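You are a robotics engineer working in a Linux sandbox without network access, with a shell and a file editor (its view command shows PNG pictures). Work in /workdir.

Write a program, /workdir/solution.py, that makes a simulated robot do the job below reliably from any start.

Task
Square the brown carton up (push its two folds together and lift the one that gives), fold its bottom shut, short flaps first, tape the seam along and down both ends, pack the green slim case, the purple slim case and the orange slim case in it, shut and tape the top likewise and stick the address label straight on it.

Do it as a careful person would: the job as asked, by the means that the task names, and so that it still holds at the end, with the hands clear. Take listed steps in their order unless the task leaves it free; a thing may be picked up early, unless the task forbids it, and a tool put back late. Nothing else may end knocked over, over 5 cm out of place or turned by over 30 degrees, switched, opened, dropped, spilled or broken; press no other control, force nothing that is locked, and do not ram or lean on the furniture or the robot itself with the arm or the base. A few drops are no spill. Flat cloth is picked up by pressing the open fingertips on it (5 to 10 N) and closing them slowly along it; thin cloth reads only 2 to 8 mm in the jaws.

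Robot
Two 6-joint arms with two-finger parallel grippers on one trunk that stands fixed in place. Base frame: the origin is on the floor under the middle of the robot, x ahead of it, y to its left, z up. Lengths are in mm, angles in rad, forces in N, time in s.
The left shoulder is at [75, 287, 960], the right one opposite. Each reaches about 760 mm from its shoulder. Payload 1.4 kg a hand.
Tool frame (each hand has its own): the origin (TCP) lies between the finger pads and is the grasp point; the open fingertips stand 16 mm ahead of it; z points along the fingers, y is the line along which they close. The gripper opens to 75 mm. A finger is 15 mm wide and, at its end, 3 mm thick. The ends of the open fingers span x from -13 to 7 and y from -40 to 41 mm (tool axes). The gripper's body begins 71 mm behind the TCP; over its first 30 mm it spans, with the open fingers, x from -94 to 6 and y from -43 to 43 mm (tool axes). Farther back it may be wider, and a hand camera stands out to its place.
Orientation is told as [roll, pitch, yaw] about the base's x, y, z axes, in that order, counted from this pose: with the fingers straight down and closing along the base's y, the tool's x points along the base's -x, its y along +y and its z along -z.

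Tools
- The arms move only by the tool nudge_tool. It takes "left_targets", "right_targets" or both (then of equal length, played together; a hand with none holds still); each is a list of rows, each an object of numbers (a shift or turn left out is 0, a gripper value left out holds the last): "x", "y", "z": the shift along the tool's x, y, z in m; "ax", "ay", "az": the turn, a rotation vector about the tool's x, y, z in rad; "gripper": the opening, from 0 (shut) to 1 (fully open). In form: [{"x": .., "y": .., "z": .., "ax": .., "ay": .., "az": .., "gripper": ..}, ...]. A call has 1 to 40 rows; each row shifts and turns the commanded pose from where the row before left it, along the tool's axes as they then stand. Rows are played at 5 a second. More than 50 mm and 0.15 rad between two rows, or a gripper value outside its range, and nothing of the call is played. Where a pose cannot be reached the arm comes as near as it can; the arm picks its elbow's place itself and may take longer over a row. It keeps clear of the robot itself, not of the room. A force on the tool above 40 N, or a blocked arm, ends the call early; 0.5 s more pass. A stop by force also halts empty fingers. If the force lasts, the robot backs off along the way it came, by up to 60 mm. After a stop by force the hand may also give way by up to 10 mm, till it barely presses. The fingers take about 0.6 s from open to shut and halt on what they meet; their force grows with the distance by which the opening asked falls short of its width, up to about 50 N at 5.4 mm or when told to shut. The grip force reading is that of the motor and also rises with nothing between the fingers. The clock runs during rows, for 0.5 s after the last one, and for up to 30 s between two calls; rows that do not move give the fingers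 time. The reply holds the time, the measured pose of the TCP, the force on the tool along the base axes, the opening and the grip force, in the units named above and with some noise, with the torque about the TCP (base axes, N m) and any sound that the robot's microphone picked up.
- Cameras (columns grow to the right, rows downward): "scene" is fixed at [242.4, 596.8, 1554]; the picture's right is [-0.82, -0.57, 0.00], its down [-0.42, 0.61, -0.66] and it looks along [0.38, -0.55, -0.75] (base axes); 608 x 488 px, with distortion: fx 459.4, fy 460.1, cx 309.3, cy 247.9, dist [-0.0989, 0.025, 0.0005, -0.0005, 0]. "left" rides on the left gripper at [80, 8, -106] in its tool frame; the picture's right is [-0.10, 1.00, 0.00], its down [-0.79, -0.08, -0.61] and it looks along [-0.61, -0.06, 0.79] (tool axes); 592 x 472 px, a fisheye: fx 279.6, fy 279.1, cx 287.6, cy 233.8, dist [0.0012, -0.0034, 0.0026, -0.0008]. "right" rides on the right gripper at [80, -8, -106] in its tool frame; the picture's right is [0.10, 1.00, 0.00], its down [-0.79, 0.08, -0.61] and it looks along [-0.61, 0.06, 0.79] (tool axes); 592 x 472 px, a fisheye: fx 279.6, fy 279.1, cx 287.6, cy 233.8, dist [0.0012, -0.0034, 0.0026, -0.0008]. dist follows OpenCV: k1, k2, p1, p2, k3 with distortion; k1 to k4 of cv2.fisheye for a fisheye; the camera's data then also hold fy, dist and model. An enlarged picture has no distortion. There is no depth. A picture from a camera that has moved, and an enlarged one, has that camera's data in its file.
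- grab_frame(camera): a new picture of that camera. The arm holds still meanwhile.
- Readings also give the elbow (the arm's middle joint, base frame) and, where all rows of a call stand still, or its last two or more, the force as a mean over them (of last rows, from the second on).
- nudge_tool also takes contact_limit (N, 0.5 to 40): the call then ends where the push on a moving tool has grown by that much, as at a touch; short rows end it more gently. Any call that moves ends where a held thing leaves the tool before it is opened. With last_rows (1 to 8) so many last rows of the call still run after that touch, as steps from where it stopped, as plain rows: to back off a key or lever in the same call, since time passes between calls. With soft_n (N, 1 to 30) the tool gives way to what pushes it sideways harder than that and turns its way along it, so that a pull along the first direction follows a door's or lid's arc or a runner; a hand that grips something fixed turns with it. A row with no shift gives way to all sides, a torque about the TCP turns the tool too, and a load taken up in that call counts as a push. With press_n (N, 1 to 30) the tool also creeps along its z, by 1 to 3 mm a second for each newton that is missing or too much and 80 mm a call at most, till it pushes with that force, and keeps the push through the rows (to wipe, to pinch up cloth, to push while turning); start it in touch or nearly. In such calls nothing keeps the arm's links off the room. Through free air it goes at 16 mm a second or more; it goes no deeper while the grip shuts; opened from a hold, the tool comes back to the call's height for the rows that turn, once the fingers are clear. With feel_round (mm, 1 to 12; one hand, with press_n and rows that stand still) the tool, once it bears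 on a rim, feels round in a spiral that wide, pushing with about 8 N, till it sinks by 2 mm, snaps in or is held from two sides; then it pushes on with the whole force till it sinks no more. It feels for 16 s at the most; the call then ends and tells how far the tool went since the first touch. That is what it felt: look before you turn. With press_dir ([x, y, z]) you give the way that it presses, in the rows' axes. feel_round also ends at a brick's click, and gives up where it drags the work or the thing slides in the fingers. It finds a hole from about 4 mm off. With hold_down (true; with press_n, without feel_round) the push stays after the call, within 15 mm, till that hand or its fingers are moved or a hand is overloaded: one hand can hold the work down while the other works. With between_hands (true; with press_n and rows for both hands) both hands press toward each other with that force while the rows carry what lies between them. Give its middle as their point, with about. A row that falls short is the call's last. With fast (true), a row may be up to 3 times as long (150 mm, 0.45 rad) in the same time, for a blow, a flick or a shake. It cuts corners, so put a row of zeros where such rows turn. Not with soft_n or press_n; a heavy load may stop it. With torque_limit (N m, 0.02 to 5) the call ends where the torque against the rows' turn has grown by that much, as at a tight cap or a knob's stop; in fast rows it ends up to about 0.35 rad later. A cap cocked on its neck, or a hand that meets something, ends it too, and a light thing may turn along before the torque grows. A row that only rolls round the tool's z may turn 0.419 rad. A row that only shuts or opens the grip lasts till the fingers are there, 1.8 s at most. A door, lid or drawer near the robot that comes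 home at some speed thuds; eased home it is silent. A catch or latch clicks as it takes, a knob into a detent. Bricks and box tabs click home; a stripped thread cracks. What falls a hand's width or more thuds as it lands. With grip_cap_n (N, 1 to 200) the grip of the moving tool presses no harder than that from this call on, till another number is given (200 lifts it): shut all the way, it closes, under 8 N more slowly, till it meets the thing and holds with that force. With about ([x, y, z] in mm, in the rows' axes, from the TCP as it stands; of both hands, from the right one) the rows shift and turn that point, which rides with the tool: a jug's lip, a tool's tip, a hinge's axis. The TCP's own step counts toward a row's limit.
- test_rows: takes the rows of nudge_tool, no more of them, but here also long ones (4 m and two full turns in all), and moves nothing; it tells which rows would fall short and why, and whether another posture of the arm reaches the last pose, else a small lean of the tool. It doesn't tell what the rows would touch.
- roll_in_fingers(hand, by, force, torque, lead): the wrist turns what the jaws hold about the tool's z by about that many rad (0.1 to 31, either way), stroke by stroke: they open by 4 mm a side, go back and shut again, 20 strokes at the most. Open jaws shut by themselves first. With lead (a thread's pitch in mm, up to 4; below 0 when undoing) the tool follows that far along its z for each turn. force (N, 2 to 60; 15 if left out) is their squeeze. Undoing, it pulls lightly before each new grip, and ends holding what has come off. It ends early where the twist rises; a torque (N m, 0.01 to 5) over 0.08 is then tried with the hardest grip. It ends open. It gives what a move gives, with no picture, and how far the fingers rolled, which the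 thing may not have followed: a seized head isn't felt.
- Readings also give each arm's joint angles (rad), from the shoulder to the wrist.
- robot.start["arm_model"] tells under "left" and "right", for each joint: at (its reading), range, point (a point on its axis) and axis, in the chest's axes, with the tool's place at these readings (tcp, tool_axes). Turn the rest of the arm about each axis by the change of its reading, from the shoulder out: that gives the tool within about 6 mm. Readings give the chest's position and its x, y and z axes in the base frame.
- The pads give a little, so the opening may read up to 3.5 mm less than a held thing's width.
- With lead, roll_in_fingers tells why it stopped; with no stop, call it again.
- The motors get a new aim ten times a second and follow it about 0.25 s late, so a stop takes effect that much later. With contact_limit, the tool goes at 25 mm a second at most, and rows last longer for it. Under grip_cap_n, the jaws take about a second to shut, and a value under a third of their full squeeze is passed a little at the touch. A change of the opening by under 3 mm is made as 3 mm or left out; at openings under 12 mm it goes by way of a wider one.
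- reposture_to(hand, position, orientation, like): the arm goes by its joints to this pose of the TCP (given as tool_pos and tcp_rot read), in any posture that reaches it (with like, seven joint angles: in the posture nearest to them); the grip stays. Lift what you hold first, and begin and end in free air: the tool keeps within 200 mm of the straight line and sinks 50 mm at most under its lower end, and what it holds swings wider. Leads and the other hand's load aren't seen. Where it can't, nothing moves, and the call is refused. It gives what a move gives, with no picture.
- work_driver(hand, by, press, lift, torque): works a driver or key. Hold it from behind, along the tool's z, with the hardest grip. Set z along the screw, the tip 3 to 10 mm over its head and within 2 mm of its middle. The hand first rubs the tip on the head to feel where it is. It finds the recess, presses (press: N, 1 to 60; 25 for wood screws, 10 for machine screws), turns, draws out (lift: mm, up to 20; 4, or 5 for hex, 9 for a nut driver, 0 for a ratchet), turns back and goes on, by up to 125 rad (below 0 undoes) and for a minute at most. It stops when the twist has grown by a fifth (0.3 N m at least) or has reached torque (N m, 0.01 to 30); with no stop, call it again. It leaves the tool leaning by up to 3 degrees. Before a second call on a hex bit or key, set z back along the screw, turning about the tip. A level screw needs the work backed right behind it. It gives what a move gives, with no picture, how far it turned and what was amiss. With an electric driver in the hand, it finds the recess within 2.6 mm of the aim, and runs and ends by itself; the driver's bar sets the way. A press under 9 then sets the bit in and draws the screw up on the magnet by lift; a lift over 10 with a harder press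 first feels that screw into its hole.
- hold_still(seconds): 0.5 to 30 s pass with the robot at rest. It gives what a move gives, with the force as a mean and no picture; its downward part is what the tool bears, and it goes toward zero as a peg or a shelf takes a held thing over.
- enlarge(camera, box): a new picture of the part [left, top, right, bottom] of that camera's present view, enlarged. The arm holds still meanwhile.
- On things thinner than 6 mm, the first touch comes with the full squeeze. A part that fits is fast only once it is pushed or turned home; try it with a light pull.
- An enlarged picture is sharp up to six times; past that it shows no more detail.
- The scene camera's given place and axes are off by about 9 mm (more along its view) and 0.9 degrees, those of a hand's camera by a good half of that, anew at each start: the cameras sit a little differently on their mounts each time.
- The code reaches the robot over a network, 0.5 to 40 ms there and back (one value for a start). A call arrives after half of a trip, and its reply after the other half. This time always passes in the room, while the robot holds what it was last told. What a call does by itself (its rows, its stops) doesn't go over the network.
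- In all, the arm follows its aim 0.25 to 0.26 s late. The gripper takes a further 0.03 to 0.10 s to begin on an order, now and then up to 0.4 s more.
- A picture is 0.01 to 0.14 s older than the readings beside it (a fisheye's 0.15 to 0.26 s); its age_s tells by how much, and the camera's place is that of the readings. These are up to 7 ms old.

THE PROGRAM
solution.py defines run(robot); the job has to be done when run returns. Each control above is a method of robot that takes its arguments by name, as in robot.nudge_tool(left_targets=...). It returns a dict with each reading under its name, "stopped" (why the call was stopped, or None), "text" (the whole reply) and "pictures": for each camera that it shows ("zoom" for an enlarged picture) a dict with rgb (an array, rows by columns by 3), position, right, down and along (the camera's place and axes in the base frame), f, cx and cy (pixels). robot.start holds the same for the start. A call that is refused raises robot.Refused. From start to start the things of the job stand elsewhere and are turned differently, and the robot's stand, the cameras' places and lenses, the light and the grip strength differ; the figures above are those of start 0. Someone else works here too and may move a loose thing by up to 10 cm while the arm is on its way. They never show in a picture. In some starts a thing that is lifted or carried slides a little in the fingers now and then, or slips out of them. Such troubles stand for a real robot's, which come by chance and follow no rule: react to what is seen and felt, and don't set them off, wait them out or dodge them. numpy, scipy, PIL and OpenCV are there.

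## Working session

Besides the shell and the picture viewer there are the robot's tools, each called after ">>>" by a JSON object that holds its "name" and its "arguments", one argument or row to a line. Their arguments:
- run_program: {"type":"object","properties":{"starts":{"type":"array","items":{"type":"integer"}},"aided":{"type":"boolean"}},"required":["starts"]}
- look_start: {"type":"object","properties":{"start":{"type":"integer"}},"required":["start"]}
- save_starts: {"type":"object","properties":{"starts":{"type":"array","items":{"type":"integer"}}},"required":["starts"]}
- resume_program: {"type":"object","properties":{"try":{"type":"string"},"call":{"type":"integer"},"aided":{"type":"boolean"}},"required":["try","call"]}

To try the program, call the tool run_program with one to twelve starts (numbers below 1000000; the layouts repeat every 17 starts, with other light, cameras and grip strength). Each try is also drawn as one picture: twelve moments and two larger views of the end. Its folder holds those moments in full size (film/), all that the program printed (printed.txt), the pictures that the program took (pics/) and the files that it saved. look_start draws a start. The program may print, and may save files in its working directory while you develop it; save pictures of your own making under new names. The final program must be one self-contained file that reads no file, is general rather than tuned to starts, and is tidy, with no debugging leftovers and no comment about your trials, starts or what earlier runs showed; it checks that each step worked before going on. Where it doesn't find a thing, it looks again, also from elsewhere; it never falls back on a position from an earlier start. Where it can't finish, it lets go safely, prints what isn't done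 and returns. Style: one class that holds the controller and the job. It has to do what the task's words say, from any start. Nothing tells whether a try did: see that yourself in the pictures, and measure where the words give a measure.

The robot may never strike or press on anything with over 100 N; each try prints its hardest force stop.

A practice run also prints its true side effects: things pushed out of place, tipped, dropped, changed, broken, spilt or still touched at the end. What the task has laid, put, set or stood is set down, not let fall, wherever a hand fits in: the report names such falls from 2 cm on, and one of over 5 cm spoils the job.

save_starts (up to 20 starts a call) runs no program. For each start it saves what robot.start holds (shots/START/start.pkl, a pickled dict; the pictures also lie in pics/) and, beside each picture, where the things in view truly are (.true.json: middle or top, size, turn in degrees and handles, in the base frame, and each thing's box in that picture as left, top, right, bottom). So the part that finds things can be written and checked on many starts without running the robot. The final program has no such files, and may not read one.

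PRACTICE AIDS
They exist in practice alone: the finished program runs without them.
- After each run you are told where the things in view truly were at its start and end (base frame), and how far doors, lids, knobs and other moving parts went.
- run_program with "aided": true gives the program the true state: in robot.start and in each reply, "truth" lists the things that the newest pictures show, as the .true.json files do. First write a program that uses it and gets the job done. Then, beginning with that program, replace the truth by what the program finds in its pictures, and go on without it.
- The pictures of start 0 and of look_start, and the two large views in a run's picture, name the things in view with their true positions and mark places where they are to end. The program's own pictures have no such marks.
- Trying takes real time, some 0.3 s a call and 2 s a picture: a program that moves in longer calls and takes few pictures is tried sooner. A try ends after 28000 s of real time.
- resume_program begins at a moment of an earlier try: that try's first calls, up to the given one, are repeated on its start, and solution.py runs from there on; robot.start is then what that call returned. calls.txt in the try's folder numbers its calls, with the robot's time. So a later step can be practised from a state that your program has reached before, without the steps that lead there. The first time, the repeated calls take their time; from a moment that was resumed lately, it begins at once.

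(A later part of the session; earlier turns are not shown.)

```bash
cd /workdir && cat src/5_find.py src/6_open.py; cat dev/h.py; cat solution.py
```

```text
    # ---- Finding things ----

    def looks(self, cameras=CAMERAS):
        return [self.look(camera) for camera in cameras]

    def spot(self, name, shots, near=None):
        """Place and heading of a thing on the table, or None if these pictures do not show it."""
        kind, shape, size, height, radius = THINGS[name]
        centre, reach = (vec(500, 100, 0), 560) if near is None else (vec(*near[:2], 0), radius + 110)
        guess = sweep(shots, kind, size, centre + UP * (self.table + height), reach) - (0, 0, height, 0)
        fits = [fit(shots, kind, shape, guess + (0, 0, 0, flip), (6, 6, 2, 3), radius)
                for flip in ((0, 180) if shape is gun_shape else (0,))]
        place, quality = max(fits, key=lambda found: found[1])
        return place if quality > .5 and abs(place[2] - self.table) < 25 else None

    def find(self, name, shots=None, free=HANDS):
        """Where a thing lies now; the free hands look from elsewhere if it does not show."""
        place = self.spot(name, shots or self.looks(), self.places.get(name))
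        for degrees in LOOKOUTS:
            if place is None:
                self.retreat(*free)
                self.move(**{hand: self.posture(hand, degrees, None) for hand in free}, by_joints=True, rest=2)
                place = self.spot(name, self.looks())
        self.require(place is not None, f'the {name} was not found')
        self.places[name] = place
        return place

    def retreat(self, *hands, height=260):
        """Lifts these hands straight up till they pass over all that stands on the table."""
        for hand in hands:
            self.aim_here(hand)
        low = {hand: self.table + height - self.point(hand)[2] for hand in hands}
        if any(rise > 0 for rise in low.values()):
            self.move(**{hand: shifted(self.aim[hand], UP * rise) for hand, rise in low.items() if rise > 0})

    def come_to(self, find, hover):
        """Takes the hands to hover(place) and looks again, till the thing is still where they went."""
        place = find()
        for _ in range(4):
            self.move(**hover(place), by_joints=True, rest=2)
            earlier, place = place, find()
            if length(place[:2] - earlier[:2]) < 15:
                return place
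        raise RuntimeError('a thing kept moving')

    def follow(self, shape, guess, steps, cameras=CAMERAS):
        """The values of the carton's shape near those expected, or None if the pictures show no such shape."""
        shots = self.looks(cameras)
        values, quality = fit(shots, 'card', shape, guess, steps, 290)
        return values if quality > .85 and leftover(shots, shape(*values)) < .06 else None

    # ---- Squaring the carton and standing it up ----

    def take_stock(self):
        """Finds all things, and chooses where between them the carton is worked on."""
        shots = self.looks()
        for name in THINGS:
            self.find(name, shots)
        self.table = self.places['flat carton'][2]

    def room(self):
        """The free stretch of y between the things on the right and the tape gun, where the carton will be."""
        right = np.vstack([case_shape(*self.places[name])[0] for name in CASES]
                          + [lying(block((-57, 86), (-60, 60), (0,)), *self.places['address label'])])
        left = np.vstack([gun_shape(*self.places['tape gun'])[0], lying(disc(126, 25, 54, (0,)), *self.places['tape gun'])])
        return right[right[:, 0] < WORK_X + 150, 1].max(initial=-130), left[:, 1].min()

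    def work_place(self):
        return vec(WORK_X, max(self.room()[0] + 175, 80), self.table, WORK_HEADING)

    @staticmethod
    def tilted(hand, across, tilt, pitch):
        """Fingers down and closing along `across`, the wrist leaned to the hand's own side and back."""
        ahead = cross(across, UP)
        return turn(across, -pitch) @ leaned(-ahead, across * SIDE[hand] * tilt)

    def drag_flat(self):
        """Slides the flat carton by two fingertips to where there is room at both of its folds."""
        right, left = self.room()
        goal = vec(WORK_X + 20, min(right + 275, (right + left) / 2 + 10), self.table, 0)

        def tips(place, height=0., force=ZERO):
            middle, ahead, across = axes_of(place)
            middle[2] = self.table + 10 + height
            return {hand: Aim(middle + across * offset - ahead * 35, self.tilted(hand, across, 20, 18), force=force, grip=0)
                    for hand, offset in (('left', 160), ('right', -60))}

        for _ in range(4):
            place = self.find('flat carton')
            if length(place[:2] - goal[:2]) < 14 and abs(place[3]) < 4:
                return
            place = self.come_to(lambda: self.find('flat carton'), lambda found: tips(found, 70))
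            self.together(tips(place, 8))
            self.touch(tips(place), -UP, 6)
            starts = {hand: self.point(hand) - aim.p for hand, aim in tips(place).items()}
            path = [tips(place + share * (goal - place), force=-6 * UP) for share in (.33, .67, 1)]
            pull = {hand: path[-1][hand].p - aim.p for hand, aim in tips(place).items()}
            self.together(*({hand: shifted(aim, starts[hand], force=aim.force + 2.5 * pull[hand] / (length(pull[hand]) + 10))
                             for hand, aim in stage.items()} for stage in path), step=10)
            self.lift_off(*HANDS)
            self.places['flat carton'] = goal
            self.park(*HANDS)
        raise RuntimeError('the flat carton could not be slid into place')

    def lift_off(self, *hands, height=60):
        """Eases these hands' push where they are and lifts them."""
        eased = {hand: Aim(self.point(hand), self.aim[hand].R, self.aim[hand].at) for hand in hands}
        self.move(**{hand: [aim, shifted(aim, UP * height)] for hand, aim in eased.items()}, step=15)

    def square(self):
        """Pushes the two folds together, lifts the right one as it gives, and bends the creases past square."""
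        gap = 19
        jig = vec(-1, gap / 2 + 2.2, 16)
        rest = (gap + 4.4) * sin(23)

        def at_folds(place, wide, height=0., squeeze=0., down=0.):
            middle, _, across = axes_of(place)
            middle[2] = self.table + height
            return {'left': Aim(middle + across * (196 + wide) + UP, self.tilted('left', across, 22, 0), TIP,
                                -across * squeeze - UP * down, 0),
                    'right': Aim(middle - across * (196 + wide) + UP * rest, self.tilted('right', across, 23, 0), jig,
                                 across * squeeze - UP * down, gap)}

        place = self.come_to(lambda: self.find('flat carton'), lambda found: at_folds(found, 12, 70))
        across = axes_of(place)[2]
        self.together(at_folds(place, 12, 10))
        self.settle(*HANDS, within=2.5)
        self.touch(at_folds(place, 12), -UP, 3)
        floor = {hand: self.point(hand)[2] - aim.p[2] for hand, aim in at_folds(place, 0).items()}
        self.together({hand: shifted(aim, UP * floor[hand]) for hand, aim in at_folds(place, -2, 0, 4, 3).items()}, step=5)
        self.table += np.mean(list(floor.values()))
        left, right = self.point('left'), self.point('right')
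        self.require(abs((left - right) @ across - 392) < 12, 'the fingertips missed the folds')
        for squeeze in (9, 16):
            self.move(**{hand: shifted(self.aim[hand], p=p, force=-SIDE[hand] * squeeze * across - 4 * UP)
                         for hand, p in zip(HANDS, (left, right))})
            self.require((self.point('left') - self.point('right')) @ across > 355, 'a fingertip slipped off its fold')
        crease = (left + right) / 2 - 25 * across
        crease[2] = right[2] - 6
        slide = self.work_place()[1] + 85 - crease[1]

        def opened(angle, rocked, squeeze, left_tilt, right_tilt, slid):
            """The folds of the carton opened by `angle` and rocked to the right about its lower crease."""
            origin = crease + across * slide * slid
            a = origin + 217 * (across * cos(rocked) + UP * sin(rocked))
            c = origin + 168 * (UP * sin(angle - rocked) - across * cos(angle - rocked))
            c[2] = max(c[2], right[2])
            force = unit(c - a) * squeeze
            pitches = range(0, 50, 5) if angle > 20 else (0,)
            return {'left': self.roomiest('left', [Aim(a, self.tilted('left', across, left_tilt, pitch), TIP,
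                                                       force - UP * (1 if rocked else 3)) for pitch in pitches]),
                    'right': self.roomiest('right', [Aim(c, self.tilted('right', across, right_tilt, pitch), jig,
                                                         -force - UP * (rocked > 0)) for pitch in pitches])}

        self.together(opened(8, 0, 16, 22, 23, 0), opened(15, 0, 15, 22, 28, 0), step=7)
        self.require(all(length(self.point(hand) - self.aim[hand].p) < 22 for hand in HANDS), 'the fold did not rise')
        self.together(*(opened(*stage) for stage in ((25, 0, 11, 22, 35, 0), (40, 8, 8, 30, 42, .1), (60, 24, 6, 45, 50, .3),
                                                     (90, 38, 4.5, 55, 55, .6), (110, 45, 4, 60, 58, .8),
                                                     (128, 50, 4, 62, 60, 1))), step=10)
        self.call('hold_still', seconds=22)
        self.together(opened(108, 46, 1.5, 60, 55, 1), opened(106, 75, 1.5, 52, 45, 1), opened(102, 100, 1, 45, 38, 1), step=10)
        left, right = (self.aim[hand]._replace(force=ZERO) for hand in HANDS)
        self.move([shifted(left, 25 * (across + UP)), shifted(left, 130 * across + 30 * UP, R=self.tilted('left', across, 45, 25))],
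                  [shifted(right, 5 * UP - 15 * across), shifted(right, 90 * UP - 50 * across)], step=12)
        self.park(*HANDS)
        self.places['tube'] = vec(*(crease + across * (slide - 85))[:2], self.table, place[3], 0)
        self.require(abs(self.find_tube()[4]) < 14, 'the carton did not stay square')

    def find_tube(self):
        place = self.follow(tube_shape, self.places['tube'], (30, 30, 0, 5, 5))
        self.require(place is not None, 'the carton does not lie open')
        self.places['tube'] = place
        return place

    def by_flaps(self, x, y, angle, raised, pitch, up=0., back=0., wide=86., grip=None):
        """Both hands at the long flaps' ends, the carton being raised from lying (0) to standing (90)."""
        end, ahead, across = axes_of((x, y, self.table + up + 262 * sin(raised) + 168 * cos(raised), angle))
        end -= back * (ahead * cos(raised) - UP * sin(raised))
        return {hand: Aim(end + SIDE[hand] * wide * across, leaned(-ahead, (pitch - 90) * ahead), ZERO, grip=grip) for hand in HANDS}

    def stand_up(self):
        """Takes the lying carton by the long flaps that face the robot and raises them in two strokes."""

        def start(place):
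            foot, ahead, across = axes_of(place[:4])
            return vec(*(foot - 127 * ahead + 168 * sin(place[4]) * across)[:2], place[3])

        first = start(self.come_to(self.find_tube, lambda found: self.by_flaps(*start(found), 0, 40, 45, 32, 130, 44)))
        goal, u, _ = axes_of(self.work_place())
        last = vec(*(goal + 55 * u)[:2], WORK_HEADING)
        half = vec(first[0] + 27, (first[1] + last[1]) / 2, first[2] / 2)
        self.together(self.by_flaps(*first, 0, 25, back=32))
        self.settle(*HANDS, within=2.5)
        self.together(self.by_flaps(*first, 0, 25), step=12)
        self.grip_flaps(*HANDS)
        self.together(*(self.by_flaps(*(first + share * (half - first)), 45 * share, 25 + 43 * share, up)
                        for share, up in ((.33, 5), (.67, 8), (1, 0))), step=15)
        for hand in HANDS:
            self.grip([hand], 16)
            self.go(hand, self.by_flaps(*half, 45, 25)[hand])
            self.grip_flaps(hand)
        self.together(*(self.by_flaps(*(half + share * (last - half)), 45 + 45 * share, 25 + 43 * share, up)
                        for share, up in ((.33, 10), (.67, 12), (1, 12), (1, -2))), step=15)
        self.grip(HANDS, 40)
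        self.together(self.by_flaps(*last, 90, 60, back=55))
        self.park(*HANDS)

    def grip_flaps(self, *hands):
        self.grip(hands, 0, 20)
        self.require(all(self.opening(hand) > 1 for hand in hands), 'a hand missed its flap')
"""dev harness: logging, pictures, truth, checkpoints"""
import sys,os,pickle,copy,inspect,time,traceback
sys.path[:0]=['/workdir','/workdir/dev']
_src=''.join(open(f).read() for f in sorted(__import__('glob').glob('/workdir/src/[0-9]*.py')))
open('core_used.py','w').write(_src); sys.path.insert(0,os.getcwd()); sys.dont_write_bytecode=True
from core_used import *
np.set_printoptions(precision=1,suppress=True,linewidth=200)
def I(v): return str(np.round(np.asarray(v,float)).astype(int).tolist()).replace(' ','')
SKIP=('robot','lf','tf')
class Dev(CartonJob):
    def __init__(s,robot,resume=None):
        s.n=0; s.lf=open('log.txt','w'); s.tf=open('trace.txt','w'); s.truth={}; s.fresh={}
        CartonJob.__init__(s,robot); s.note(robot.start)
        if resume:
            t,c=resume; d=pickle.load(open(f'/workdir/runs/{t}/ck{c}.pk','rb')); s.__dict__.update(d); s.reading.update({k:v for k,v in robot.start.items() if k!='pictures'})
            for f in d.get('extra',{}): pass
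    def note(s,r):
        if r.get('truth') is not None:
            s.fresh={t['name']:t for t in r['truth']}; s.truth.update(s.fresh)
    def log(s,*a): print(*a,file=s.lf,flush=True); print('==',*a,file=s.tf,flush=True)
    def ck(s,tag=''):
        pickle.dump({k:v for k,v in s.__dict__.items() if k not in SKIP},open(f'ck{s.n}.pk','wb')); s.log('CK',s.n,tag,'t%.0f'%s.reading['clock'])
    def call(s,control,**k):
        r=CartonJob.call(s,control,**k); s.n+=1; s.note(r)
        for l in r['text'].split('\n'):
            if not l.startswith(('clock','stops so','left_','right_','chest','left joints','right joints')) and l.strip() and control!='grab_frame': (s.log if not l.startswith('heard') else lambda *a:print(*a,file=s.tf))('  #%d>>'%s.n,l[:170])
        return r
    def where(s):
        return '<'.join(f'{f.function}:{f.lineno}' for f in inspect.stack(0)[2:6] if f.function not in('go','together','move','grip','run','<module>','look','where'))[:60]
    def move(s,left=None,right=None,**k):
        try: CartonJob.move(s,left,right,**k)
        finally:
            for h,w in zip(HANDS,(left,right)):
                if w:
                    a=s.aim[h]; R=forward(h,s.joints(h))[1]
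                    print(f"#{s.n} t{s.reading['clock']:.0f} {s.where()} {h[0]} p{I(s.point(h))} e{I(s.point(h)-a.p)} r{I(np.degrees(rotvec(R@a.R.T)))} F{I(s.push(h))} g{s.opening(h):.0f} m{s.slack(h,a):.2f}",file=s.tf,flush=True)
    def look(s,camera,name=None):
        shot=CartonJob.look(s,camera); nm=f'p{s.n:03d}_{name or camera}'
        if not getattr(s,'nopics',0):
            cv2.imwrite(nm+'.png',shot['rgb'][:,:,::-1]); pickle.dump(dict(shot,truth=s.fresh,where=s.where()),open(nm+'.pkl','wb'))
        return shot
    def T(s,name=''): return s.truth[('brown carton '+name).strip()]
    def flaps(s,end='bottom'): return ' '.join('%s%.0f'%(n[0],s.truth.get(f'brown carton {n} {end} flap',{'now':-99})['now']) for n in('left','right','front','back'))+' sq%.0f'%s.T('left wall')['now']
    def spot(s,name,shots,near=None):
        p=CartonJob.spot(s,name,shots,near); tn={'flat carton':'brown carton','tape gun':'red tape gun'}.get(name,name.replace(' case',' slim case')); t=s.truth.get(tn); o=''
        if t and p is not None:
            c=vec(*t['centre']); yaw=t['yaw']
            if name=='flat carton': c=c+turn(UP,yaw)@vec(85,0,0)
            if name=='tape gun': c=c+turn(UP,yaw)@vec(-91,-16,0)
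            if name in('flat carton','address label'): yaw+=90
            o='d'+I([*(p[:2]-c[:2]),(p[3]-yaw+90)%180-90])
        print('spot',name,None if p is None else I(p),o,'q%.2f'%QL[-1],file=s.tf if p is not None else s.lf,flush=True); return p
    def follow(s,shape,guess,steps,*a,**k):
        p=CartonJob.follow(s,shape,guess,steps,*a,**k); print('follow',shape.__name__,None if p is None else I(p),'q%.2f l%.3f'%(QL[-1],LL[-1]),s.box(),file=s.tf if p is not None else s.lf,flush=True); return p
    def box(s):
        try:
            f,k,l,r=(vec(*s.T(n)['centre']) for n in('','back wall','left wall','right wall')); c=(f+k+l+r)/4; v=f-k; v*=np.sign(v[1])
            return 'TRUE '+I([*c,heading(v)-90])+' B '+s.flaps()+' T '+s.flaps('top')[:-5]
        except KeyError: return 'TRUE ?'
import core_used as _C
QL=[0];LL=[0]; _fit,_lo=_C.fit,_C.leftover
def _f(*a,**k):
    r=_fit(*a,**k); QL.append(r[1]); return r
def _l(*a,**k):
    r=_lo(*a,**k); LL.append(r); return r
_C.fit,_C.leftover=_f,_l
def steps(s,*names):
    for n in names:
        getattr(s,n)(); s.ck(n+' '+s.box())
def go(robot,fn,resume=None,cls=Dev):
    s=cls(robot,resume)
    try: fn(s)
    except Exception as e: s.log('EXC',repr(e),[f'{f.name}:{f.lineno}' for f in traceback.extract_tb(e.__traceback__)[1:]]); print('EXC',repr(e)[:150])
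import sys; sys.path.insert(0,'/workdir/dev')
from h import *
def main(s):
    s.nopics=1; s.calibrate(); s.nopics=0
    steps(s,'take_stock'); s.log({k[:6]:I(v) for k,v in s.places.items()},I(s.room()))
    steps(s,'drag_flat','square','stand_up')
    s.follow(standing_shape,vec(*s.work_place(),0,0,0,0,0)+vec(0,0,136.5,0,0,0,0,0,0),(30,30,0,5,0,6,6,6,6)); s.ck(s.box())
def run(robot): go(robot,main)
```

```bash
cd /workdir && cat dev/job.py dev/s4.py dev/s5.py; cat runs/063_start4/solution.py; cat dev/L dev/dry.py dev/fake.py dev/pv.py
```

```text
from mo import *
def az(a): return V(np.cos(a),np.sin(a),0)
class Job(Mo):
    quiet=False
    def keep(s,n): return False if s.quiet else n in('brown carton','brown carton left wall')
    def show(s,*a):
        if not s.quiet or s.last['stopped']: Mo.show(s,*a)
    def flat(s):
        """fold A, and unit vector from C to A"""
        s.truth={}; s.pic('scene')
        L={'':(0,0),'left wall':(25,0),'back wall':(-170,0),'right wall':(-195,0)}
        for n,(o,d) in dict(front=(0,94),left=(25,90),back=(-170,94),right=(-195,90)).items(): L[n+' top flap']=(o,d); L[n+' bottom flap']=(o,-d)
        for cam in H+(None,):
            P=[(complex(L[n][1],L[n][0]),complex(*s.T(n)['centre'][:2])) for n in L if ('brown carton '+n).strip() in s.truth]
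            if len(P)>2 or not cam: break
            s.pic(cam)
        a,b=np.array(P).T; r=((b-b.mean())*np.conj(a-a.mean())).sum(); r/=abs(r); A=b.mean()+r*(110j-a.mean())
        return V(A.real,A.imag,742),V(-r.imag,r.real,0)
    def tilted(s,h,e,t,pitch=0):
        fw=np.cross(e,UP); return rot(e,D(-pitch))@rot(fw,D(-SG[h]*t))@np.c_[-fw,e,-UP]
    def drag(s,A1,e1):
        A,e=s.flat()
        if np.linalg.norm(A-A1)<10 and e@e1>.999: return A,e
        def both(A,e,z,F): return {h:Aim(A-e*d+UP*z,s.tilted(h,e,22,15),TIP,-UP*F,0) for h,d in(('left',25),('right',235))}
        s.move('above',**both(A,e,60,0)); s.move('press',**both(A,e,8,6),step=15)
        p0={h:s.point(h) for h in H}; a0=both(A,e,8,6); a1=both(A1,e1,8,6); want={h:p0[h]+a1[h].p-a0[h].p for h in H}
        for h in H: d=a1[h].p-a0[h].p; a1[h].F=a1[h].F+3*d/(np.linalg.norm(d)+5)
        s.move('drag',**a1,step=10)
        for _ in range(2):
            er={h:(want[h]-s.point(h))*V(1,1,0) for h in H}
            if max(map(np.linalg.norm,er.values()))<5: break
            s.move('more',**{h:s.aim[h].but(er[h]) for h in H},step=6)
        s.move('ease',**{h:Aim(s.point(h),s.aim[h].R,TIP,-2*UP) for h in H}); s.move('lift',**{h:s.aim[h].but(UP*80+SG[h]*e1*60,F=Z3) for h in H})
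        return s.flat()
def margin(h,a): return min(ik(h,a.tcp,a.R)[1],stand(h,a)+.15)
def best(h,aims,enough=.22):
    """first aim with enough room to the joint limits, else the roomiest"""
    return max(aims,key=lambda a:min(margin(h,a),enough))
class Dry(Job):
    def play(s,tag='',**k):
        for h in H:
            if h in k:
                a=s.aim[h]; s.cmd[h]=k[h][-1][:2]; s.r[h+'_tool_pos']=a.tcp; s.r[h+'_tcp_rot']=R2rpy(a.R)
                s.log(tag,h[0],a.p,'m%.2f'%margin(h,a),np.round(ik(h,a.tcp,a.R)[0],2).tolist())
        s.last=dict(stopped=None,text=''); return s.last
    def log(s,*a): print(*a)
    def pic(s,*a,**k): pass
    def wait(s,t): pass
class Fake:
    def __init__(s,n): s.start=pickle.load(open(f'/workdir/shots/{n}/start.pkl','rb'))
def start(robot,n,resume=None):
    if robot is None: os.chdir('/tmp'); return mk(Fake(n),n,resume,Dry)
    return mk(robot,n,resume,Job)
def square(s,A,e,yc,wR=19,F=16):
    fw=np.cross(e,UP); RL=s.tilted('left',e,22); RR=s.tilted('right',e,23); f=V(-3,wR/2+2.2,16)
    C=A-e*390; C[2]=740+(wR+4.4)*np.sin(D(23))
    s.move(left=Aim(A+e*10+UP*50,RL,TIP,grip=0),right=Aim(C-e*6+UP*50,RR,f,grip=wR))
    s.move(left=Aim(A+e*10,RL,TIP,(0,0,-3)),right=Aim(C-e*6,RR,f,(0,0,-3)),step=12)
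    s.move('touch',left=Aim(A-e*2,RL,TIP,-2*e-3*UP),right=Aim(C+e*2,RR,f,2*e-3*UP),step=6); C=s.point('right'); A=s.point('left')
    s.move('squeeze',left=Aim(A,RL,TIP,-F*e-4*UP),right=Aim(C,RR,f,F*e-4*UP))
    s.mem['sq']=(A,C,e,f); arc(s,yc)
def arc(s,yc,F=16,skip=0,hold=0):
    A,C,e,f=s.mem['sq']; B=(A-220*e+C+170*e)/2; B[2]=C[2]-6; go=yc+85-B[1]
    def both(th,ro,F,tl,tr,k=0):
        o=B+e*go*k; a=o+217*(e*np.cos(D(ro))+UP*np.sin(D(ro))); c=o+168*(-e*np.cos(D(th-ro))+UP*np.sin(D(th-ro))); u=unit(c-a)*F
        c[2]=max(c[2],B[2]+6)
        P=range(0,50,5) if th>20 else [0]
        return dict(left=best('left',[Aim(a,s.tilted('left',e,tl,p),TIP,u-UP*(3 if ro==0 else 1)) for p in P]),right=best('right',[Aim(c,s.tilted('right',e,tr,p),f,-u-UP*(ro>0)) for p in P]))
    def seq(*L): return {h:[both(*l)[h] for l in L] for h in H}
    if not skip: s.move('arc',**seq((8,0,F,22,23),(15,0,F-1,22,28),(25,0,11,22,35)),step=7); s.pic('right')
    if not skip: s.move('arc',**seq((40,8,8,30,42,.1),(60,24,6,45,50,.3),(90,38,4.5,55,55,.6),(110,45,4,60,58,.8),(128,50,4,62,60,1)),step=10); s.pic('right'); s.pic('left')
    if hold: s.wait(hold)
    s.move('back',**seq((108,46,1.5,60,55,1)),step=10); s.pic('right')
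    s.move('roll',**seq((106,75,1.5,52,45,1),(102,100,1,45,38,1)),step=10); s.pic('right'); s.pic('left')
    L=s.aim['left']
    s.move('off',left=[L.but(e*25+UP*25,F=Z3),L.but(e*130+UP*30,F=Z3,R=s.tilted('left',e,45,25))],right=[s.aim['right'].but(-e*15+UP*5,F=Z3),s.aim['right'].but(-e*50+UP*90,F=Z3)],step=12); s.wait(2); s.zoom(V(435,100,820),260); s.pic('right')
Job.square=square
def pinch(c,e,half,gam,eps,F,w=60,grip=None):
    return {h:Aim(c+SG[h]*e*half,pinchR(h,e,D(gam),D(eps)),END,-SG[h]*e*F,grip) for h in H}
def seqs(L): return {h:[l[h] for l in L] for h in L[0]}
from clear import *
def leaned(x,top):
    """tool down with its x toward `x`, then its top leaned by the horizontal vector `top` (degrees)"""
    R=frame(-UP,x=x); n=np.linalg.norm(top)
    return rot(np.cross(UP,top),D(n))@R if n>1e-6 else R
def flaps(b,end='bottom'):
    return ' '.join('%s %.0f'%(n[0],b.T(f'{n} {end} flap')['now']) for n in('left','right','front','back'))+' sq %.0f'%b.T('left wall')['now']
def boxpose(b):
    f,k,l,r=(V(*b.T(n)['centre']) for n in('','back wall','left wall','right wall')); u=unit((l-r)*V(1,1,0)); u*=np.sign(u[0]+u[1]); return (f+k+l+r)/4,u,np.cross(UP,u)
def see(b,tag,end='bottom',cams=('scene',)):
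    for c in cams: b.pic(c)
    if not isinstance(b,Dry): c,u,v=boxpose(b); b.log(tag,'t%.0f'%b.r['clock'],c,'psi %.0f'%np.degrees(np.arctan2(u[1],u[0])),flaps(b,end),'tilt',b.T('')['tilt'])
def onflap(h,hinge,inward,th,r,R,w=0,out=0,at=TIP):
    """closed hand touching the outer face of a flap folded by th"""
    t=D(th); d=UP*np.cos(t)+inward*np.sin(t); n=UP*np.sin(t)-inward*np.cos(t)
    P=(hand_points(h,w)-at)@R.T; P=P[abs(P@d+r-43)<43]
    return Aim(hinge+d*r+n*(out+2-(P@n).min()),R,at,grip=w)
def flapdirs(inward,th): t=D(th); return UP*np.cos(t)+inward*np.sin(t),UP*np.sin(t)-inward*np.cos(t)
def flapR(inward,x,tilt,lean):
    """tool x toward x (along the hinge), top leaned toward x by lean, then toward inward by tilt"""
    return rot(np.cross(UP,inward),D(tilt))@leaned(x,x*lean)
def clamp(hinge,inward,x,th,tilt,lean,w,r=70,N=0,Fr=0,out=0,grip=None):
    """the outer finger's tip on the flap's outer face"""
    d,n=flapdirs(inward,th); R=flapR(inward,x,tilt,lean); side=np.sign(-R[:,1]@inward)
    return Aim(hinge+d*r+n*(1.8+out),R,V(0,side*w/2,15),-n*N-d*Fr,w if grip is None else grip)
def fold(b,spec,angles,r=60,k=.8,tag='fold',**kw):
    """spec[h]=(hinge,inward,R(th)); push the flaps along their normals, learning the force"""
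    bias=b.mem.setdefault('bias',{h:0. for h in H})
    for th in angles:
        A={}
        for h,(hg,inw,Rf) in spec.items():
            n=flapdirs(inw,th)[1]; a=onflap(h,hg,inw,th,r,Rf(th)); a.F=-n*np.clip(k*.53*D(th)/r*1000+bias[h],0,24); A[h]=a
        b.move(tag,**A,**kw)
        for h,(hg,inw,Rf) in spec.items():
            n=flapdirs(inw,th)[1]; bias[h]+=.7*np.clip((A[h].F-b.extra(h))@n,-4,4)
SK=unit(V(-45,0,-49))
def hookR(inward,beta,a=0,l=0):
    """the fingers' sloping side rises inward at beta; a: its swing to the side, l: roll about it"""
    side=np.cross(UP,inward); s=unit(inward*np.cos(D(beta))+UP*np.sin(D(beta))+side*np.tan(D(a)))
    y=unit(np.cross(UP,s)); Y=V(0,1,0)
    return rot(s,D(l))@np.c_[s,y,np.cross(s,y)]@np.c_[SK,Y,np.cross(SK,Y)].T
def hook(hinge,inward,th,R,d,N=0,out=0):
    """flap edge d from the tip along the sloping side; the tip on the face once that is flatter"""
    dr,n=flapdirs(inward,th); s=R@SK; p=hinge+dr*86+n*2-s*d; t=np.cross(UP,inward); p=p-t*((p-hinge)@t)*.5
    p=p+n*max(0,2-(p-hinge)@n)
    return Aim(p+UP*out,R,V(-5,0,16),-UP*N,0)
def fetch_gun(b):
    h='left'; c,G=gun_truth(b); R=G@R0; p=c+G@V(-75,-16,0); p[2]=765
    b.move('gun',left=Aim(p+UP*100,R,grip=55),joint=True); b.move('gun',left=Aim(p,R)); b.grip(h,0,rows=4,grip_cap_n=200)
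    R2=Rz(D(108))@R0; p2=V(400,375,765); b.load[h]=(5,V(-100,15,0))
    b.move('turn',left=[Aim(p+UP*45,R),Aim(p2+UP*45,R2),Aim(p2+UP*4,R2)]); b.load[h]=(0,Z3); b.move('set',left=Aim(p2,R2)); b.grip(h,55); b.by(h,UP*110); b.pic('left')
    c,G=gun_truth(b); p=c+G@V(-45,-16,0); p[2]=765; R=G@Rz(PI)@R0
    b.move('gun',left=[Aim(p+UP*100,Rz(D(20))@R0),Aim(p+UP*100,R),Aim(p,R)]); b.grip(h,0,rows=4); b.load[h]=(5,GCOM); b.by(h,UP*130)
def roller(p,psi,lean,F=Z3): return Aim(p,gunR(psi,D(lean)),ROLLER,F)
def glide(b,h,a,n,N,tag='glide',keep=.9,**k):
    """go to a along a surface with outward normal n, pressing with N"""
    F=b.extra(h); F=keep*(F-n*(F@n)); F*=min(1,4/max(np.linalg.norm(F),1e-6))
    assert abs((b.point(h,a.at)-a.p)@n)<22,'lost surface'
    p=a.p+n*((b.point(h,a.at)-a.p)@n); b.aim[h]=b.aim[h].but(n*((b.point(h)-b.aim[h].p)@n))
    return b.move(tag,**{h:a.but(p=p,F=F-n*N)},**k)
def heard(r): return [l[7:] for l in r['text'].split('\n') if l.startswith('heard')]
import sys; sys.path.insert(0,'/workdir/dev')
from job import *
def run(robot):
    b=start(robot,4,('047_start4',75)); b.quiet=True
    def rep(tag,*hs):
        see(b,tag,cams=('scene',)+hs[:1]); b.log('     ',*[f'e{(b.point(h)-b.aim[h].p)@B} F{b.extra(h)@B}' for h in hs])
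    def chk(tag,h,A,up):
        if not robot: print('chk',tag,'m%.2f'%margin(h,A),gaps(h,A,0,carton(c,B,up)))
        return {h:A}
    c,u,v=boxpose(b); B=np.c_[u,v,UP]
    park={h:Aim(V(330,SG[h]*260,1060),leaned(V(-1,0,0),V(-15,SG[h]*10,0)),TIP,grip=0) for h in H}
    b.move('park',**park); h='left'
    for s,a,l,off in((1,15,10,10),(-1,18,-18,-12)):
        c,u,v=boxpose(b); B=np.c_[u,v,UP]; inw=-s*u; hg=c+s*u*108+UP*47+v*off
        def at(th,N=0,out=0):
            be=np.interp(th,[45,65,80,100,130],[17,21,28,40,50] if s>0 else [17,20,22,22,22]); k=np.interp(th,[80,110],[1,.6 if s>0 else 1])
            A=hook(hg,inw,th,hookR(inw,be,a*k,l*k),np.interp(th,[0,70],[34,22]),N,out)
            return chk((s,th),h,A,(th,0,0,0) if s>0 else (90,th,0,35*(th>100)))
        b.move('over',**at(0,out=40),joint=True); b.move('down',**seqs([at(0,out=6),at(0,9)])); rep('press',h)
        b.move('fold',**seqs([at(12,9),at(30,7)]),step=8); rep('30',h)
        b.move('fold',**seqs([at(50,6),at(65,5),at(80,5),at(95,5 if s>0 else 8),at(110,5 if s>0 else 11)]+[at(120,5)]*(s>0)),step=12); rep('end',h)
        if s>0: b.wait(10); b.move('back',**seqs([at(t,0,8) for t in (100,80,60)]+[{h:Aim(c+UP*175+v*40-u*40,leaned(v,v*25-u*20),TIP)}])); rep('free',h)
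    c,u,v=boxpose(b); B=np.c_[u,v,UP]
    def skid(th,N=0,out=0,du=55):
        R=hookR(-v,np.interp(th,[20,90],[-14,14])); dr,n=flapdirs(v,th)
        return chk(('skid',th),'right',Aim(c-v*86+UP*(50.5+out)+u*du+dr*86+n*2-R@SK*np.interp(th,[0,40,90],[28,20,12]),R,V(-5,0,16),-UP*N,0),(90,90,0,th))
    b.move('over',**skid(0,out=30,du=40),joint=True); b.move('down',**seqs([skid(0,out=6),skid(0,8)]))
    for th,N in((15,8),(40,7)): b.move('fold',**skid(th,N),step=8); rep('long %d'%th,'right','left')
    b.move('up',left=[at(95,0,8)[h],at(60,0,15)[h],Aim(c+UP*175+v*60-u*50,leaned(-u,v*25-u*20),TIP),park['left']]); rep('up','right')
    b.move('fold',**seqs([skid(60,6,du=40),skid(75,6,du=40),skid(88,6,du=40)]),step=12); rep('long 90','right')
    b.move('back',**seqs([skid(60,0,15,du=30),skid(30,0,30,du=20)])); rep('free','right')
    c,u,v=boxpose(b); B=np.c_[u,v,UP]
    def pull(th,N=0,out=0):
        return chk(('pull',th),'right',hook(c+v*86+UP*50.5+u*np.interp(th,[0,90],[0,30]),-v,th,hookR(-v,np.interp(th,[0,50,90],[18,18,13]),np.interp(th,[0,90],[12,0]),np.interp(th,[0,90],[20,5])),np.interp(th,[0,50,90],[34,26,12]),N,out),(90,90,th,max(th,47)))
    b.move('over',**pull(0,out=30)); b.move('down',**seqs([pull(0,out=6),pull(0,10)])); rep('press','right')
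    b.move('fold',**seqs([pull(12,10),pull(30,8)]),step=8); rep('30','right')
    b.move('fold',**seqs([pull(50,9),pull(70,12),pull(90,15)]),step=10); rep('90','right'); b.zoom(c+UP*50,170)
if __name__=='__main__': run(None)
import sys; sys.path.insert(0,'/workdir/dev')
from job import *
def run(robot):
    b=start(robot,4,('063_start4',178)); b.quiet=True; h='left'
    assert 15<b.r['left_grip_width']<26
    c,u,v=boxpose(b); B=np.c_[u,v,UP]; psi=np.arctan2(u[1],u[0]); top=c+UP*52.5
    RO=ROLLER+V(11,-5*np.sign(gunR(psi,0)[:,1]@u),0); b.aim[h]=b.aim[h].but(b.aim[h].R@(RO-ROLLER),at=RO)
    def say(tag,pic=False):
        b.log(b.n,tag,(b.point(h)-top)@B,'F',b.extra(h)@B,heard(b.last))
        if pic: b.pic('right',tag)
    def at(x,z,l,F=Z3): return roller(top+u*x+UP*z,psi,l,F).but(at=RO)
    def brace(f): return b.aim['right'].but(F=b.aim['right'].F*UP+u*f)
    def gl(tag,x,z,l,n,N,pic=False): glide(b,h,at(x,z,l),n,N,step=8,turn=.06,right=brace(N*(n@u)*.6)); say(tag,pic); return heard(b.last)
    b.zoom(top,170,'before')
    for x in(88,94,100,105):
        if gl('top',x,12,52,UP,9) and x>90: break
    p=(b.point(h)-top)@B; b.move('edge',left=[at(p[0],14,52),at(135,14,52),at(135,-14,52)],step=6); say('edge'); b.settle(h,n=1,tol=3); say('edge')
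    b.move('touch',left=at(120,-12,52,-2*u),step=5); say('touch')
    for z in(-12,-12,-22,-32,-42,-52,-62,-72): gl('far',122,z,52,u,7)
    for l in(45,38,30):
        if gl('lean',122,-65,l,u,5): break
    b.move('away',left=at(160,-55,40),right=brace(0)); say('away'); b.pic('left'); b.move('away',left=at(175,30,5)); say('away'); b.pic('left')
    b.move('away',left=[at(0,60,0),roller(top-u*100+v*200+UP*50,psi,0)]); b.zoom(top,170,'all'); see(b,'all',cams=())
    b.move('again',left=[at(-20,60,0),at(-20,20,0)]); b.move('down',left=at(-20,12,0,-UP*4),step=6); say('down')
    for x in(-20,10,40): gl('again',x,12,0,UP,9)
    for z in(40,70,100,130,160): b.move('up',left=at(40,z,0)); say('up')
    b.move('away',left=roller(top-u*100+v*200+UP*120,psi,0)); say('away'); b.zoom(top,170,'all')
    b.move('off',right=b.aim['right'].but(UP*90-v*30,F=Z3))
    b.move('look',right=Aim(top-u*135-v*50+UP*60,leaned(-u,-v*15))); b.pic('right')
if __name__=='__main__': run(None)
import sys; sys.path.insert(0,'/workdir/dev')
from job import *
def run(robot):
    b=start(robot,4,('062_start4',151)); b.quiet=True; h='left'
    assert 15<b.r['left_grip_width']<26
    c,u,v=boxpose(b); B=np.c_[u,v,UP]; psi=np.arctan2(u[1],u[0]); top=c+UP*52.5
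    def say(tag,pic=False):
        b.log(b.n,tag,(b.point(h)-top)@B,'F',b.extra(h)@B,heard(b.last))
        if pic: b.pic('right',tag)
    def at(x,z,l,F=Z3): return roller(top+u*x+UP*z,psi,l,F)
    def brace(f): return b.aim['right'].but(F=b.aim['right'].F*UP+u*f)
    def gl(tag,x,z,l,n,N,pic=False): glide(b,h,at(x,z,l),n,N,step=8,turn=.06,right=brace(N*(n@u)*.6)); say(tag,pic)
    b.move('touch',left=at(-120,-50,0,2*u),step=6); say('touch')
    for z,N in((-50,4),(-50,5),(-50,6),(-50,7),(-35,7),(-16,7),(-14,1)): gl('wall',-122,z,0,-u,N)
    b.move('corner',left=[at(-120,38,0),at(-92,38,0)],right=brace(0),step=10); say('corner',True); b.zoom(b.point(h)-u*15,100,'over')
    b.move('down',left=at(-92,12,0,-UP*4),step=6); say('down')
    for x in(-92,-65,-40): gl('top',x,12,0,UP,9)
    b.zoom(b.point(h)-u*15,100,'top'); see(b,'top',cams=())
    a=b.aim['right']; RR=leaned(-u,-v*40-u*15)
    b.move('off',right=[Aim(b.point('right'),a.R,a.at,-3*UP),a.but(UP*40-v*30,F=Z3),Aim(top+u*10-v*66+UP*30,RR,TIP),Aim(top+u*10-v*66,RR,TIP,-UP*12)],step=12); say('side',True); see(b,'side')
    if robot: c,u,v=boxpose(b); B=np.c_[u,v,UP]; psi=np.arctan2(u[1],u[0]); top=c+UP*52.5
    for x,l in((-20,0),(5,0),(30,0),(50,10),(65,25),(80,40),(95,52)): gl('top',x,12,l,UP,9,x in(30,95))
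    gl('top',102,12,52,UP,3)
    b.move('edge',left=at(138,14,52),step=5); say('edge'); b.move('edge',left=at(138,-14,52),step=5); say('edge',True)
    b.move('touch',left=at(122,-14,52,-2*u),step=5); say('touch')
    for z in(-15,-30,-50): gl('far',122,z,52,u,7,z==-50)
    for l in(45,38,30): gl('lean',122,-50,l,u,5)
    b.move('away',left=at(160,-55,30),right=brace(0)); say('away',True); b.move('away',left=at(175,30,5)); say('away')
    b.move('away',left=[roller(top+UP*60,psi,0),roller(top-u*100+v*200+UP*50,psi,0)]); b.zoom(top,170,'all'); see(b,'all',cams=())
if __name__=='__main__': run(None)
#!/bin/bash
# logs of the newest N runs (all starts of those runs)
cd /workdir/runs; n=$(ls | cut -c1-3 | sort -u | tail -n ${1:-1}); for k in $n; do for d in ${k}_*; do echo "--- $d"; sed 's/  */ /g' $d/log.txt | cut -c1-${2:-260}; done; done
import sys,os,runpy
from fake import *
G=runpy.run_path('/workdir/solution.py'); G['run'](Fake(int(sys.argv[1]))); print(open('log.txt').read()[-1500:])
"""ideal robot for dry runs: follows its command exactly"""
import sys,os,pickle; os.makedirs('/tmp/dry',exist_ok=True); os.chdir('/tmp/dry'); sys.path.insert(0,'/workdir/dev')
from h import *
class Fake:
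    Refused=Exception
    def __init__(s,n):
        s.start=pickle.load(open(f'/workdir/shots/{n}/start.pkl','rb')); s.r=dict(s.start)
        s.P={h:forward(h,np.delete(s.r[h+'_joint angles'],2)) for h in HANDS}
    def nudge_tool(s,**k):
        for h in HANDS:
            p,R=s.P[h]
            for w in k.get(h+'_targets',[]):
                p=p+R@vec(*[w.get(a,0) for a in'xyz'])*1000; R=R@matrix([w.get(a,0) for a in('ax','ay','az')])
                if 'gripper' in w: s.r[h+'_grip_width']=w['gripper']*75
            s.P[h]=p,R; s.r[h+'_joint angles']=np.insert(inverse(h,p,R),2,0); s.r[h+'_tool_pos']=p; s.r[h+'_tcp_rot']=Rotation.from_matrix(R@FINGERS_DOWN).as_euler('xyz')
        return dict(s.r,stopped=None,text='')
    def grab_frame(s,camera): return dict(s.r,stopped=None,text='')
    def hold_still(s,seconds): return dict(s.r,stopped=None,text='')
if __name__=='__main__':
    s=Dev(Fake(4)); s.nopics=1; t=time.time(); S=s.survey(); print(time.time()-t); print(open('trace.txt').read()[-500:])
    s=Dev(Fake(4)); im=[]
    for c in CAMERAS:
        x=s.look(c); m=robot_mask(x); a=x['rgb'].copy(); a[m,0]=160; im.append(cv2.resize(a,(500,400)))
    cv2.imwrite('/workdir/dev/a.png',np.hstack(im)[:,:,::-1])
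"""offline perception helpers"""
import sys; sys.path.insert(0,'/workdir/dev')
from fake import *
import glob
def load(run,pat): return [pickle.load(open(f,'rb')) for f in sorted(glob.glob(f'/workdir/runs/{run}/{pat}.pkl'))]
def show(shots,kind,parts,radius,size=300):
    o=[]
    for sh in shots:
        c=np.vstack(parts).mean(0); v=window(sh,kind,c,radius); g=plane(v[1]+v[2][:,2]*v[3]*radius/200,v[2][:,0],v[2][:,1],radius,radius,radius/200)[:401,:401]
        im=np.dstack([sample(sh,sh['rgb'][:,:,k].astype(np.float32),g) for k in(2,1,0)]).astype(np.uint8); w=np.dstack([(v[0]*100+128).astype(np.uint8)]*3)
        ct=cv2.findContours(outline(v,parts),cv2.RETR_LIST,cv2.CHAIN_APPROX_NONE)[0]
        for x in(im,w): cv2.drawContours(x,ct,-1,(255,255,0) if x is im else (0,0,255),1)
        o.append(np.vstack([cv2.resize(x,(size,size),interpolation=cv2.INTER_AREA) for x in(im,w)]))
    return np.hstack(o)
```

```bash
cd /workdir && timeout 500 dev/py dev/dry.py 4 2>&1 | tail -30
```

```text
EXC RuntimeError('the orange case was not found')
spot purple case None  q0.36
spot purple case None  q0.37
spot orange case None  q0.30
spot orange case None  q0.31
spot orange case None  q0.33
spot orange case None  q0.36
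EXC RuntimeError('the orange case was not found') ['main:5', 'steps:69', 'take_stock:809', 'find:775', 'require:487']
```

>>> {"name": "run_program", "arguments": {
  "starts": [4,6],
  "aided": true
}}

```text
start 4: the program ran to its end; ended at 244 s after 127 calls; force stops 0; side effects: none; picture: runs/069_start4/film.png
truly, at the start (base frame, mm): brown carton middle [435.0, 235.0, 742.0], turned -90.0 degrees; green slim case middle [317.0, -175.0, 759.0], turned -90.0 degrees; brown carton inside top [390.0, 235.0, 828.0], turned -90.0 degrees; purple slim case middle [401.0, -175.0, 759.0], turned -90.0 degrees; orange slim case middle [485.0, -175.0, 759.0], turned -90.0 degrees; address label middle [605.0, -180.0, 815.0], turned -90.0 degrees; brown carton right bottom flap middle [345.0, 40.0, 745.0], turned to -0.0 degrees (shut 90.0, open 0.0); brown carton back bottom flap middle [341.0, 65.0, 752.0], turned to 0.0 degrees (shut 90.0, open 0.0); brown carton back wall middle [435.0, 65.0, 752.0], turned to 178.0 degrees (shut 90.0, open 0.0); brown carton front bottom flap middle [341.0, 235.0, 742.0], turned to 0.0 degrees (shut 90.0, open 0.0); brown carton left bottom flap middle [345.0, 260.0, 749.0], turned to 0.0 degrees (shut 90.0, open 0.0); brown carton back top flap middle [529.0, 65.0, 752.0], turned to 0.0 degrees (shut 90.0, open 0.0); brown carton left wall middle [435.0, 260.0, 749.0], turned to 2.0 degrees (shut 90.0, open 0.0); label feeder middle [631.0, -180.0, 777.0], turned -90.0 degrees; brown carton front top flap middle [529.0, 235.0, 742.0], turned to 0.0 degrees (shut 90.0, open 0.0); brown carton left top flap middle [525.0, 260.0, 749.0], turned to 0.0 degrees (shut 90.0, open 0.0)
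truly, at the end (base frame, mm): brown carton middle [386.0, 161.0, 876.0], turned -152.0 degrees; green slim case middle [317.0, -175.0, 759.0], turned -90.0 degrees; brown carton inside top [427.0, 84.0, 921.0], turned -152.0 degrees; purple slim case middle [401.0, -175.0, 759.0], turned -90.0 degrees; orange slim case middle [485.0, -175.0, 759.0], turned -90.0 degrees; address label middle [605.0, -180.0, 815.0], turned -90.0 degrees; brown carton front bottom flap middle [386.0, 161.0, 970.0], turned to -0.7 degrees (shut 90.0, open 0.0); brown carton right bottom flap middle [326.0, 31.0, 966.0], turned to 0.0 degrees (shut 90.0, open 0.0); brown carton right wall middle [327.0, 30.0, 876.0], turned to 88.6 degrees (shut 90.0, open 0.0); brown carton front top flap middle [386.0, 161.0, 783.0], turned to -0.3 degrees (shut 90.0, open 0.0); brown carton back bottom flap middle [465.0, 5.0, 970.0], turned to -1.5 degrees (shut 90.0, open 0.0); brown carton back wall middle [464.0, 6.0, 876.0], turned to 91.4 degrees (shut 90.0, open 0.0); brown carton left bottom flap middle [523.0, 136.0, 966.0], turned to 1.3 degrees (shut 90.0, open 0.0); red tape gun middle [469.0, 484.0, 769.0], turned 10.0 degrees; brown carton right top flap middle [327.0, 31.0, 787.0], turned to 1.3 degrees (shut 90.0, open 0.0); brown carton left wall middle [524.0, 136.0, 876.0], turned to 88.6 degrees (shut 90.0, open 0.0)
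truly, parts that move: brown carton right bottom flap turns from 90 (shut) to 0 (open) degrees: -0 at the start, -0 to -0 on the way, 0 at the end; brown carton back bottom flap turns from 90 (shut) to 0 (open) degrees: 0 at the start, -1.7 to 0.5 on the way, -1.5 at the end; brown carton back wall turns from 90 (shut) to 0 (open) degrees: 178 at the start, 46.6 to 178 on the way, 91.4 at the end; brown carton front bottom flap turns from 90 (shut) to 0 (open) degrees: 0 at the start, -0.7 to 0.9 on the way, -0.7 at the end; brown carton left bottom flap turns from 90 (shut) to 0 (open) degrees: 0 at the start, 0 to 1.5 on the way, 1.3 at the end; brown carton back top flap turns from 90 (shut) to 0 (open) degrees: 0 at the start, 0 to 1.9 on the way, 1.5 at the end; brown carton left wall turns from 90 (shut) to 0 (open) degrees: 2 at the start, 2 to 133.4 on the way, 88.6 at the end; brown carton front top flap turns from 90 (shut) to 0 (open) degrees: 0 at the start, -0.3 to 0.1 on the way, -0.3 at the end

start 6: the program ran to its end; ended at 246 s after 129 calls; force stops 0; side effects: none; picture: runs/069_start6/film.png
truly, at the start (base frame, mm): brown carton middle [514.0, 188.0, 742.0], turned -97.0 degrees; green slim case middle [299.0, -258.0, 759.0], turned -104.0 degrees; brown carton inside top [470.0, 194.0, 828.0], turned -97.0 degrees; purple slim case middle [405.0, -214.0, 759.0], turned -85.0 degrees; orange slim case middle [536.0, -206.0, 759.0], turned -105.0 degrees; address label middle [666.0, -165.0, 815.0], turned -115.0 degrees; brown carton back bottom flap middle [400.0, 31.0, 752.0], turned to 0.0 degrees (shut 90.0, open 0.0); brown carton right bottom flap middle [401.0, 6.0, 745.0], turned to -0.0 degrees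 (shut 90.0, open 0.0); brown carton front bottom flap middle [421.0, 200.0, 742.0], turned to 0.0 degrees (shut 90.0, open 0.0); brown carton left bottom flap middle [428.0, 224.0, 749.0], turned to 0.0 degrees (shut 90.0, open 0.0); brown carton back wall middle [493.0, 20.0, 752.0], turned to 178.0 degrees (shut 90.0, open 0.0); brown carton left wall middle [517.0, 213.0, 749.0], turned to 2.0 degrees (shut 90.0, open 0.0); brown carton back top flap middle [586.0, 8.0, 752.0], turned to 0.0 degrees (shut 90.0, open 0.0); brown carton front top flap middle [607.0, 177.0, 742.0], turned to 0.0 degrees (shut 90.0, open 0.0); brown carton left top flap middle [606.0, 202.0, 749.0], turned to 0.0 degrees (shut 90.0, open 0.0); label feeder middle [689.0, -176.0, 777.0], turned -115.0 degrees
truly, at the end (base frame, mm): brown carton middle [389.0, 163.0, 876.0], turned -151.0 degrees; green slim case middle [299.0, -258.0, 759.0], turned -104.0 degrees; brown carton inside top [431.0, 88.0, 921.0], turned -151.0 degrees; purple slim case middle [405.0, -214.0, 759.0], turned -85.0 degrees; orange slim case middle [536.0, -206.0, 759.0], turned -105.0 degrees; address label middle [666.0, -165.0, 815.0], turned -115.0 degrees; brown carton front bottom flap middle [388.0, 164.0, 970.0], turned to -1.4 degrees (shut 90.0, open 0.0); brown carton right bottom flap middle [329.0, 31.0, 966.0], turned to 0.3 degrees (shut 90.0, open 0.0); brown carton right wall middle [328.0, 31.0, 876.0], turned to 86.3 degrees (shut 90.0, open 0.0); brown carton back bottom flap middle [464.0, 6.0, 970.0], turned to -1.4 degrees (shut 90.0, open 0.0); brown carton front top flap middle [388.0, 164.0, 783.0], turned to -0.8 degrees (shut 90.0, open 0.0); red tape gun middle [440.0, 495.0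, 769.0], turned 19.0 degrees; brown carton back wall middle [464.0, 7.0, 876.0], turned to 93.7 degrees (shut 90.0, open 0.0); brown carton left bottom flap middle [524.0, 139.0, 966.0], turned to 0.5 degrees (shut 90.0, open 0.0); brown carton right top flap middle [329.0, 31.0, 787.0], turned to 1.3 degrees (shut 90.0, open 0.0); brown carton left wall middle [524.0, 139.0, 876.0], turned to 86.3 degrees (shut 90.0, open 0.0)
truly, parts that move: brown carton back bottom flap turns from 90 (shut) to 0 (open) degrees: 0 at the start, -1.4 to 0.9 on the way, -1.4 at the end; brown carton right bottom flap turns from 90 (shut) to 0 (open) degrees: -0 at the start, -0 to 0.3 on the way, 0.3 at the end; brown carton front bottom flap turns from 90 (shut) to 0 (open) degrees: 0 at the start, -1.4 to 0.8 on the way, -1.4 at the end; brown carton left bottom flap turns from 90 (shut) to 0 (open) degrees: 0 at the start, 0 to 0.5 on the way, 0.5 at the end; brown carton back wall turns from 90 (shut) to 0 (open) degrees: 178 at the start, 45 to 178 on the way, 93.7 at the end; brown carton left wall turns from 90 (shut) to 0 (open) degrees: 2 at the start, 2 to 135 on the way, 86.3 at the end; brown carton back top flap turns from 90 (shut) to 0 (open) degrees: 0 at the start, 0 to 1.6 on the way, 1.5 at the end; brown carton front top flap turns from 90 (shut) to 0 (open) degrees: 0 at the start, -0.8 to 0 on the way, -0.8 at the end
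```

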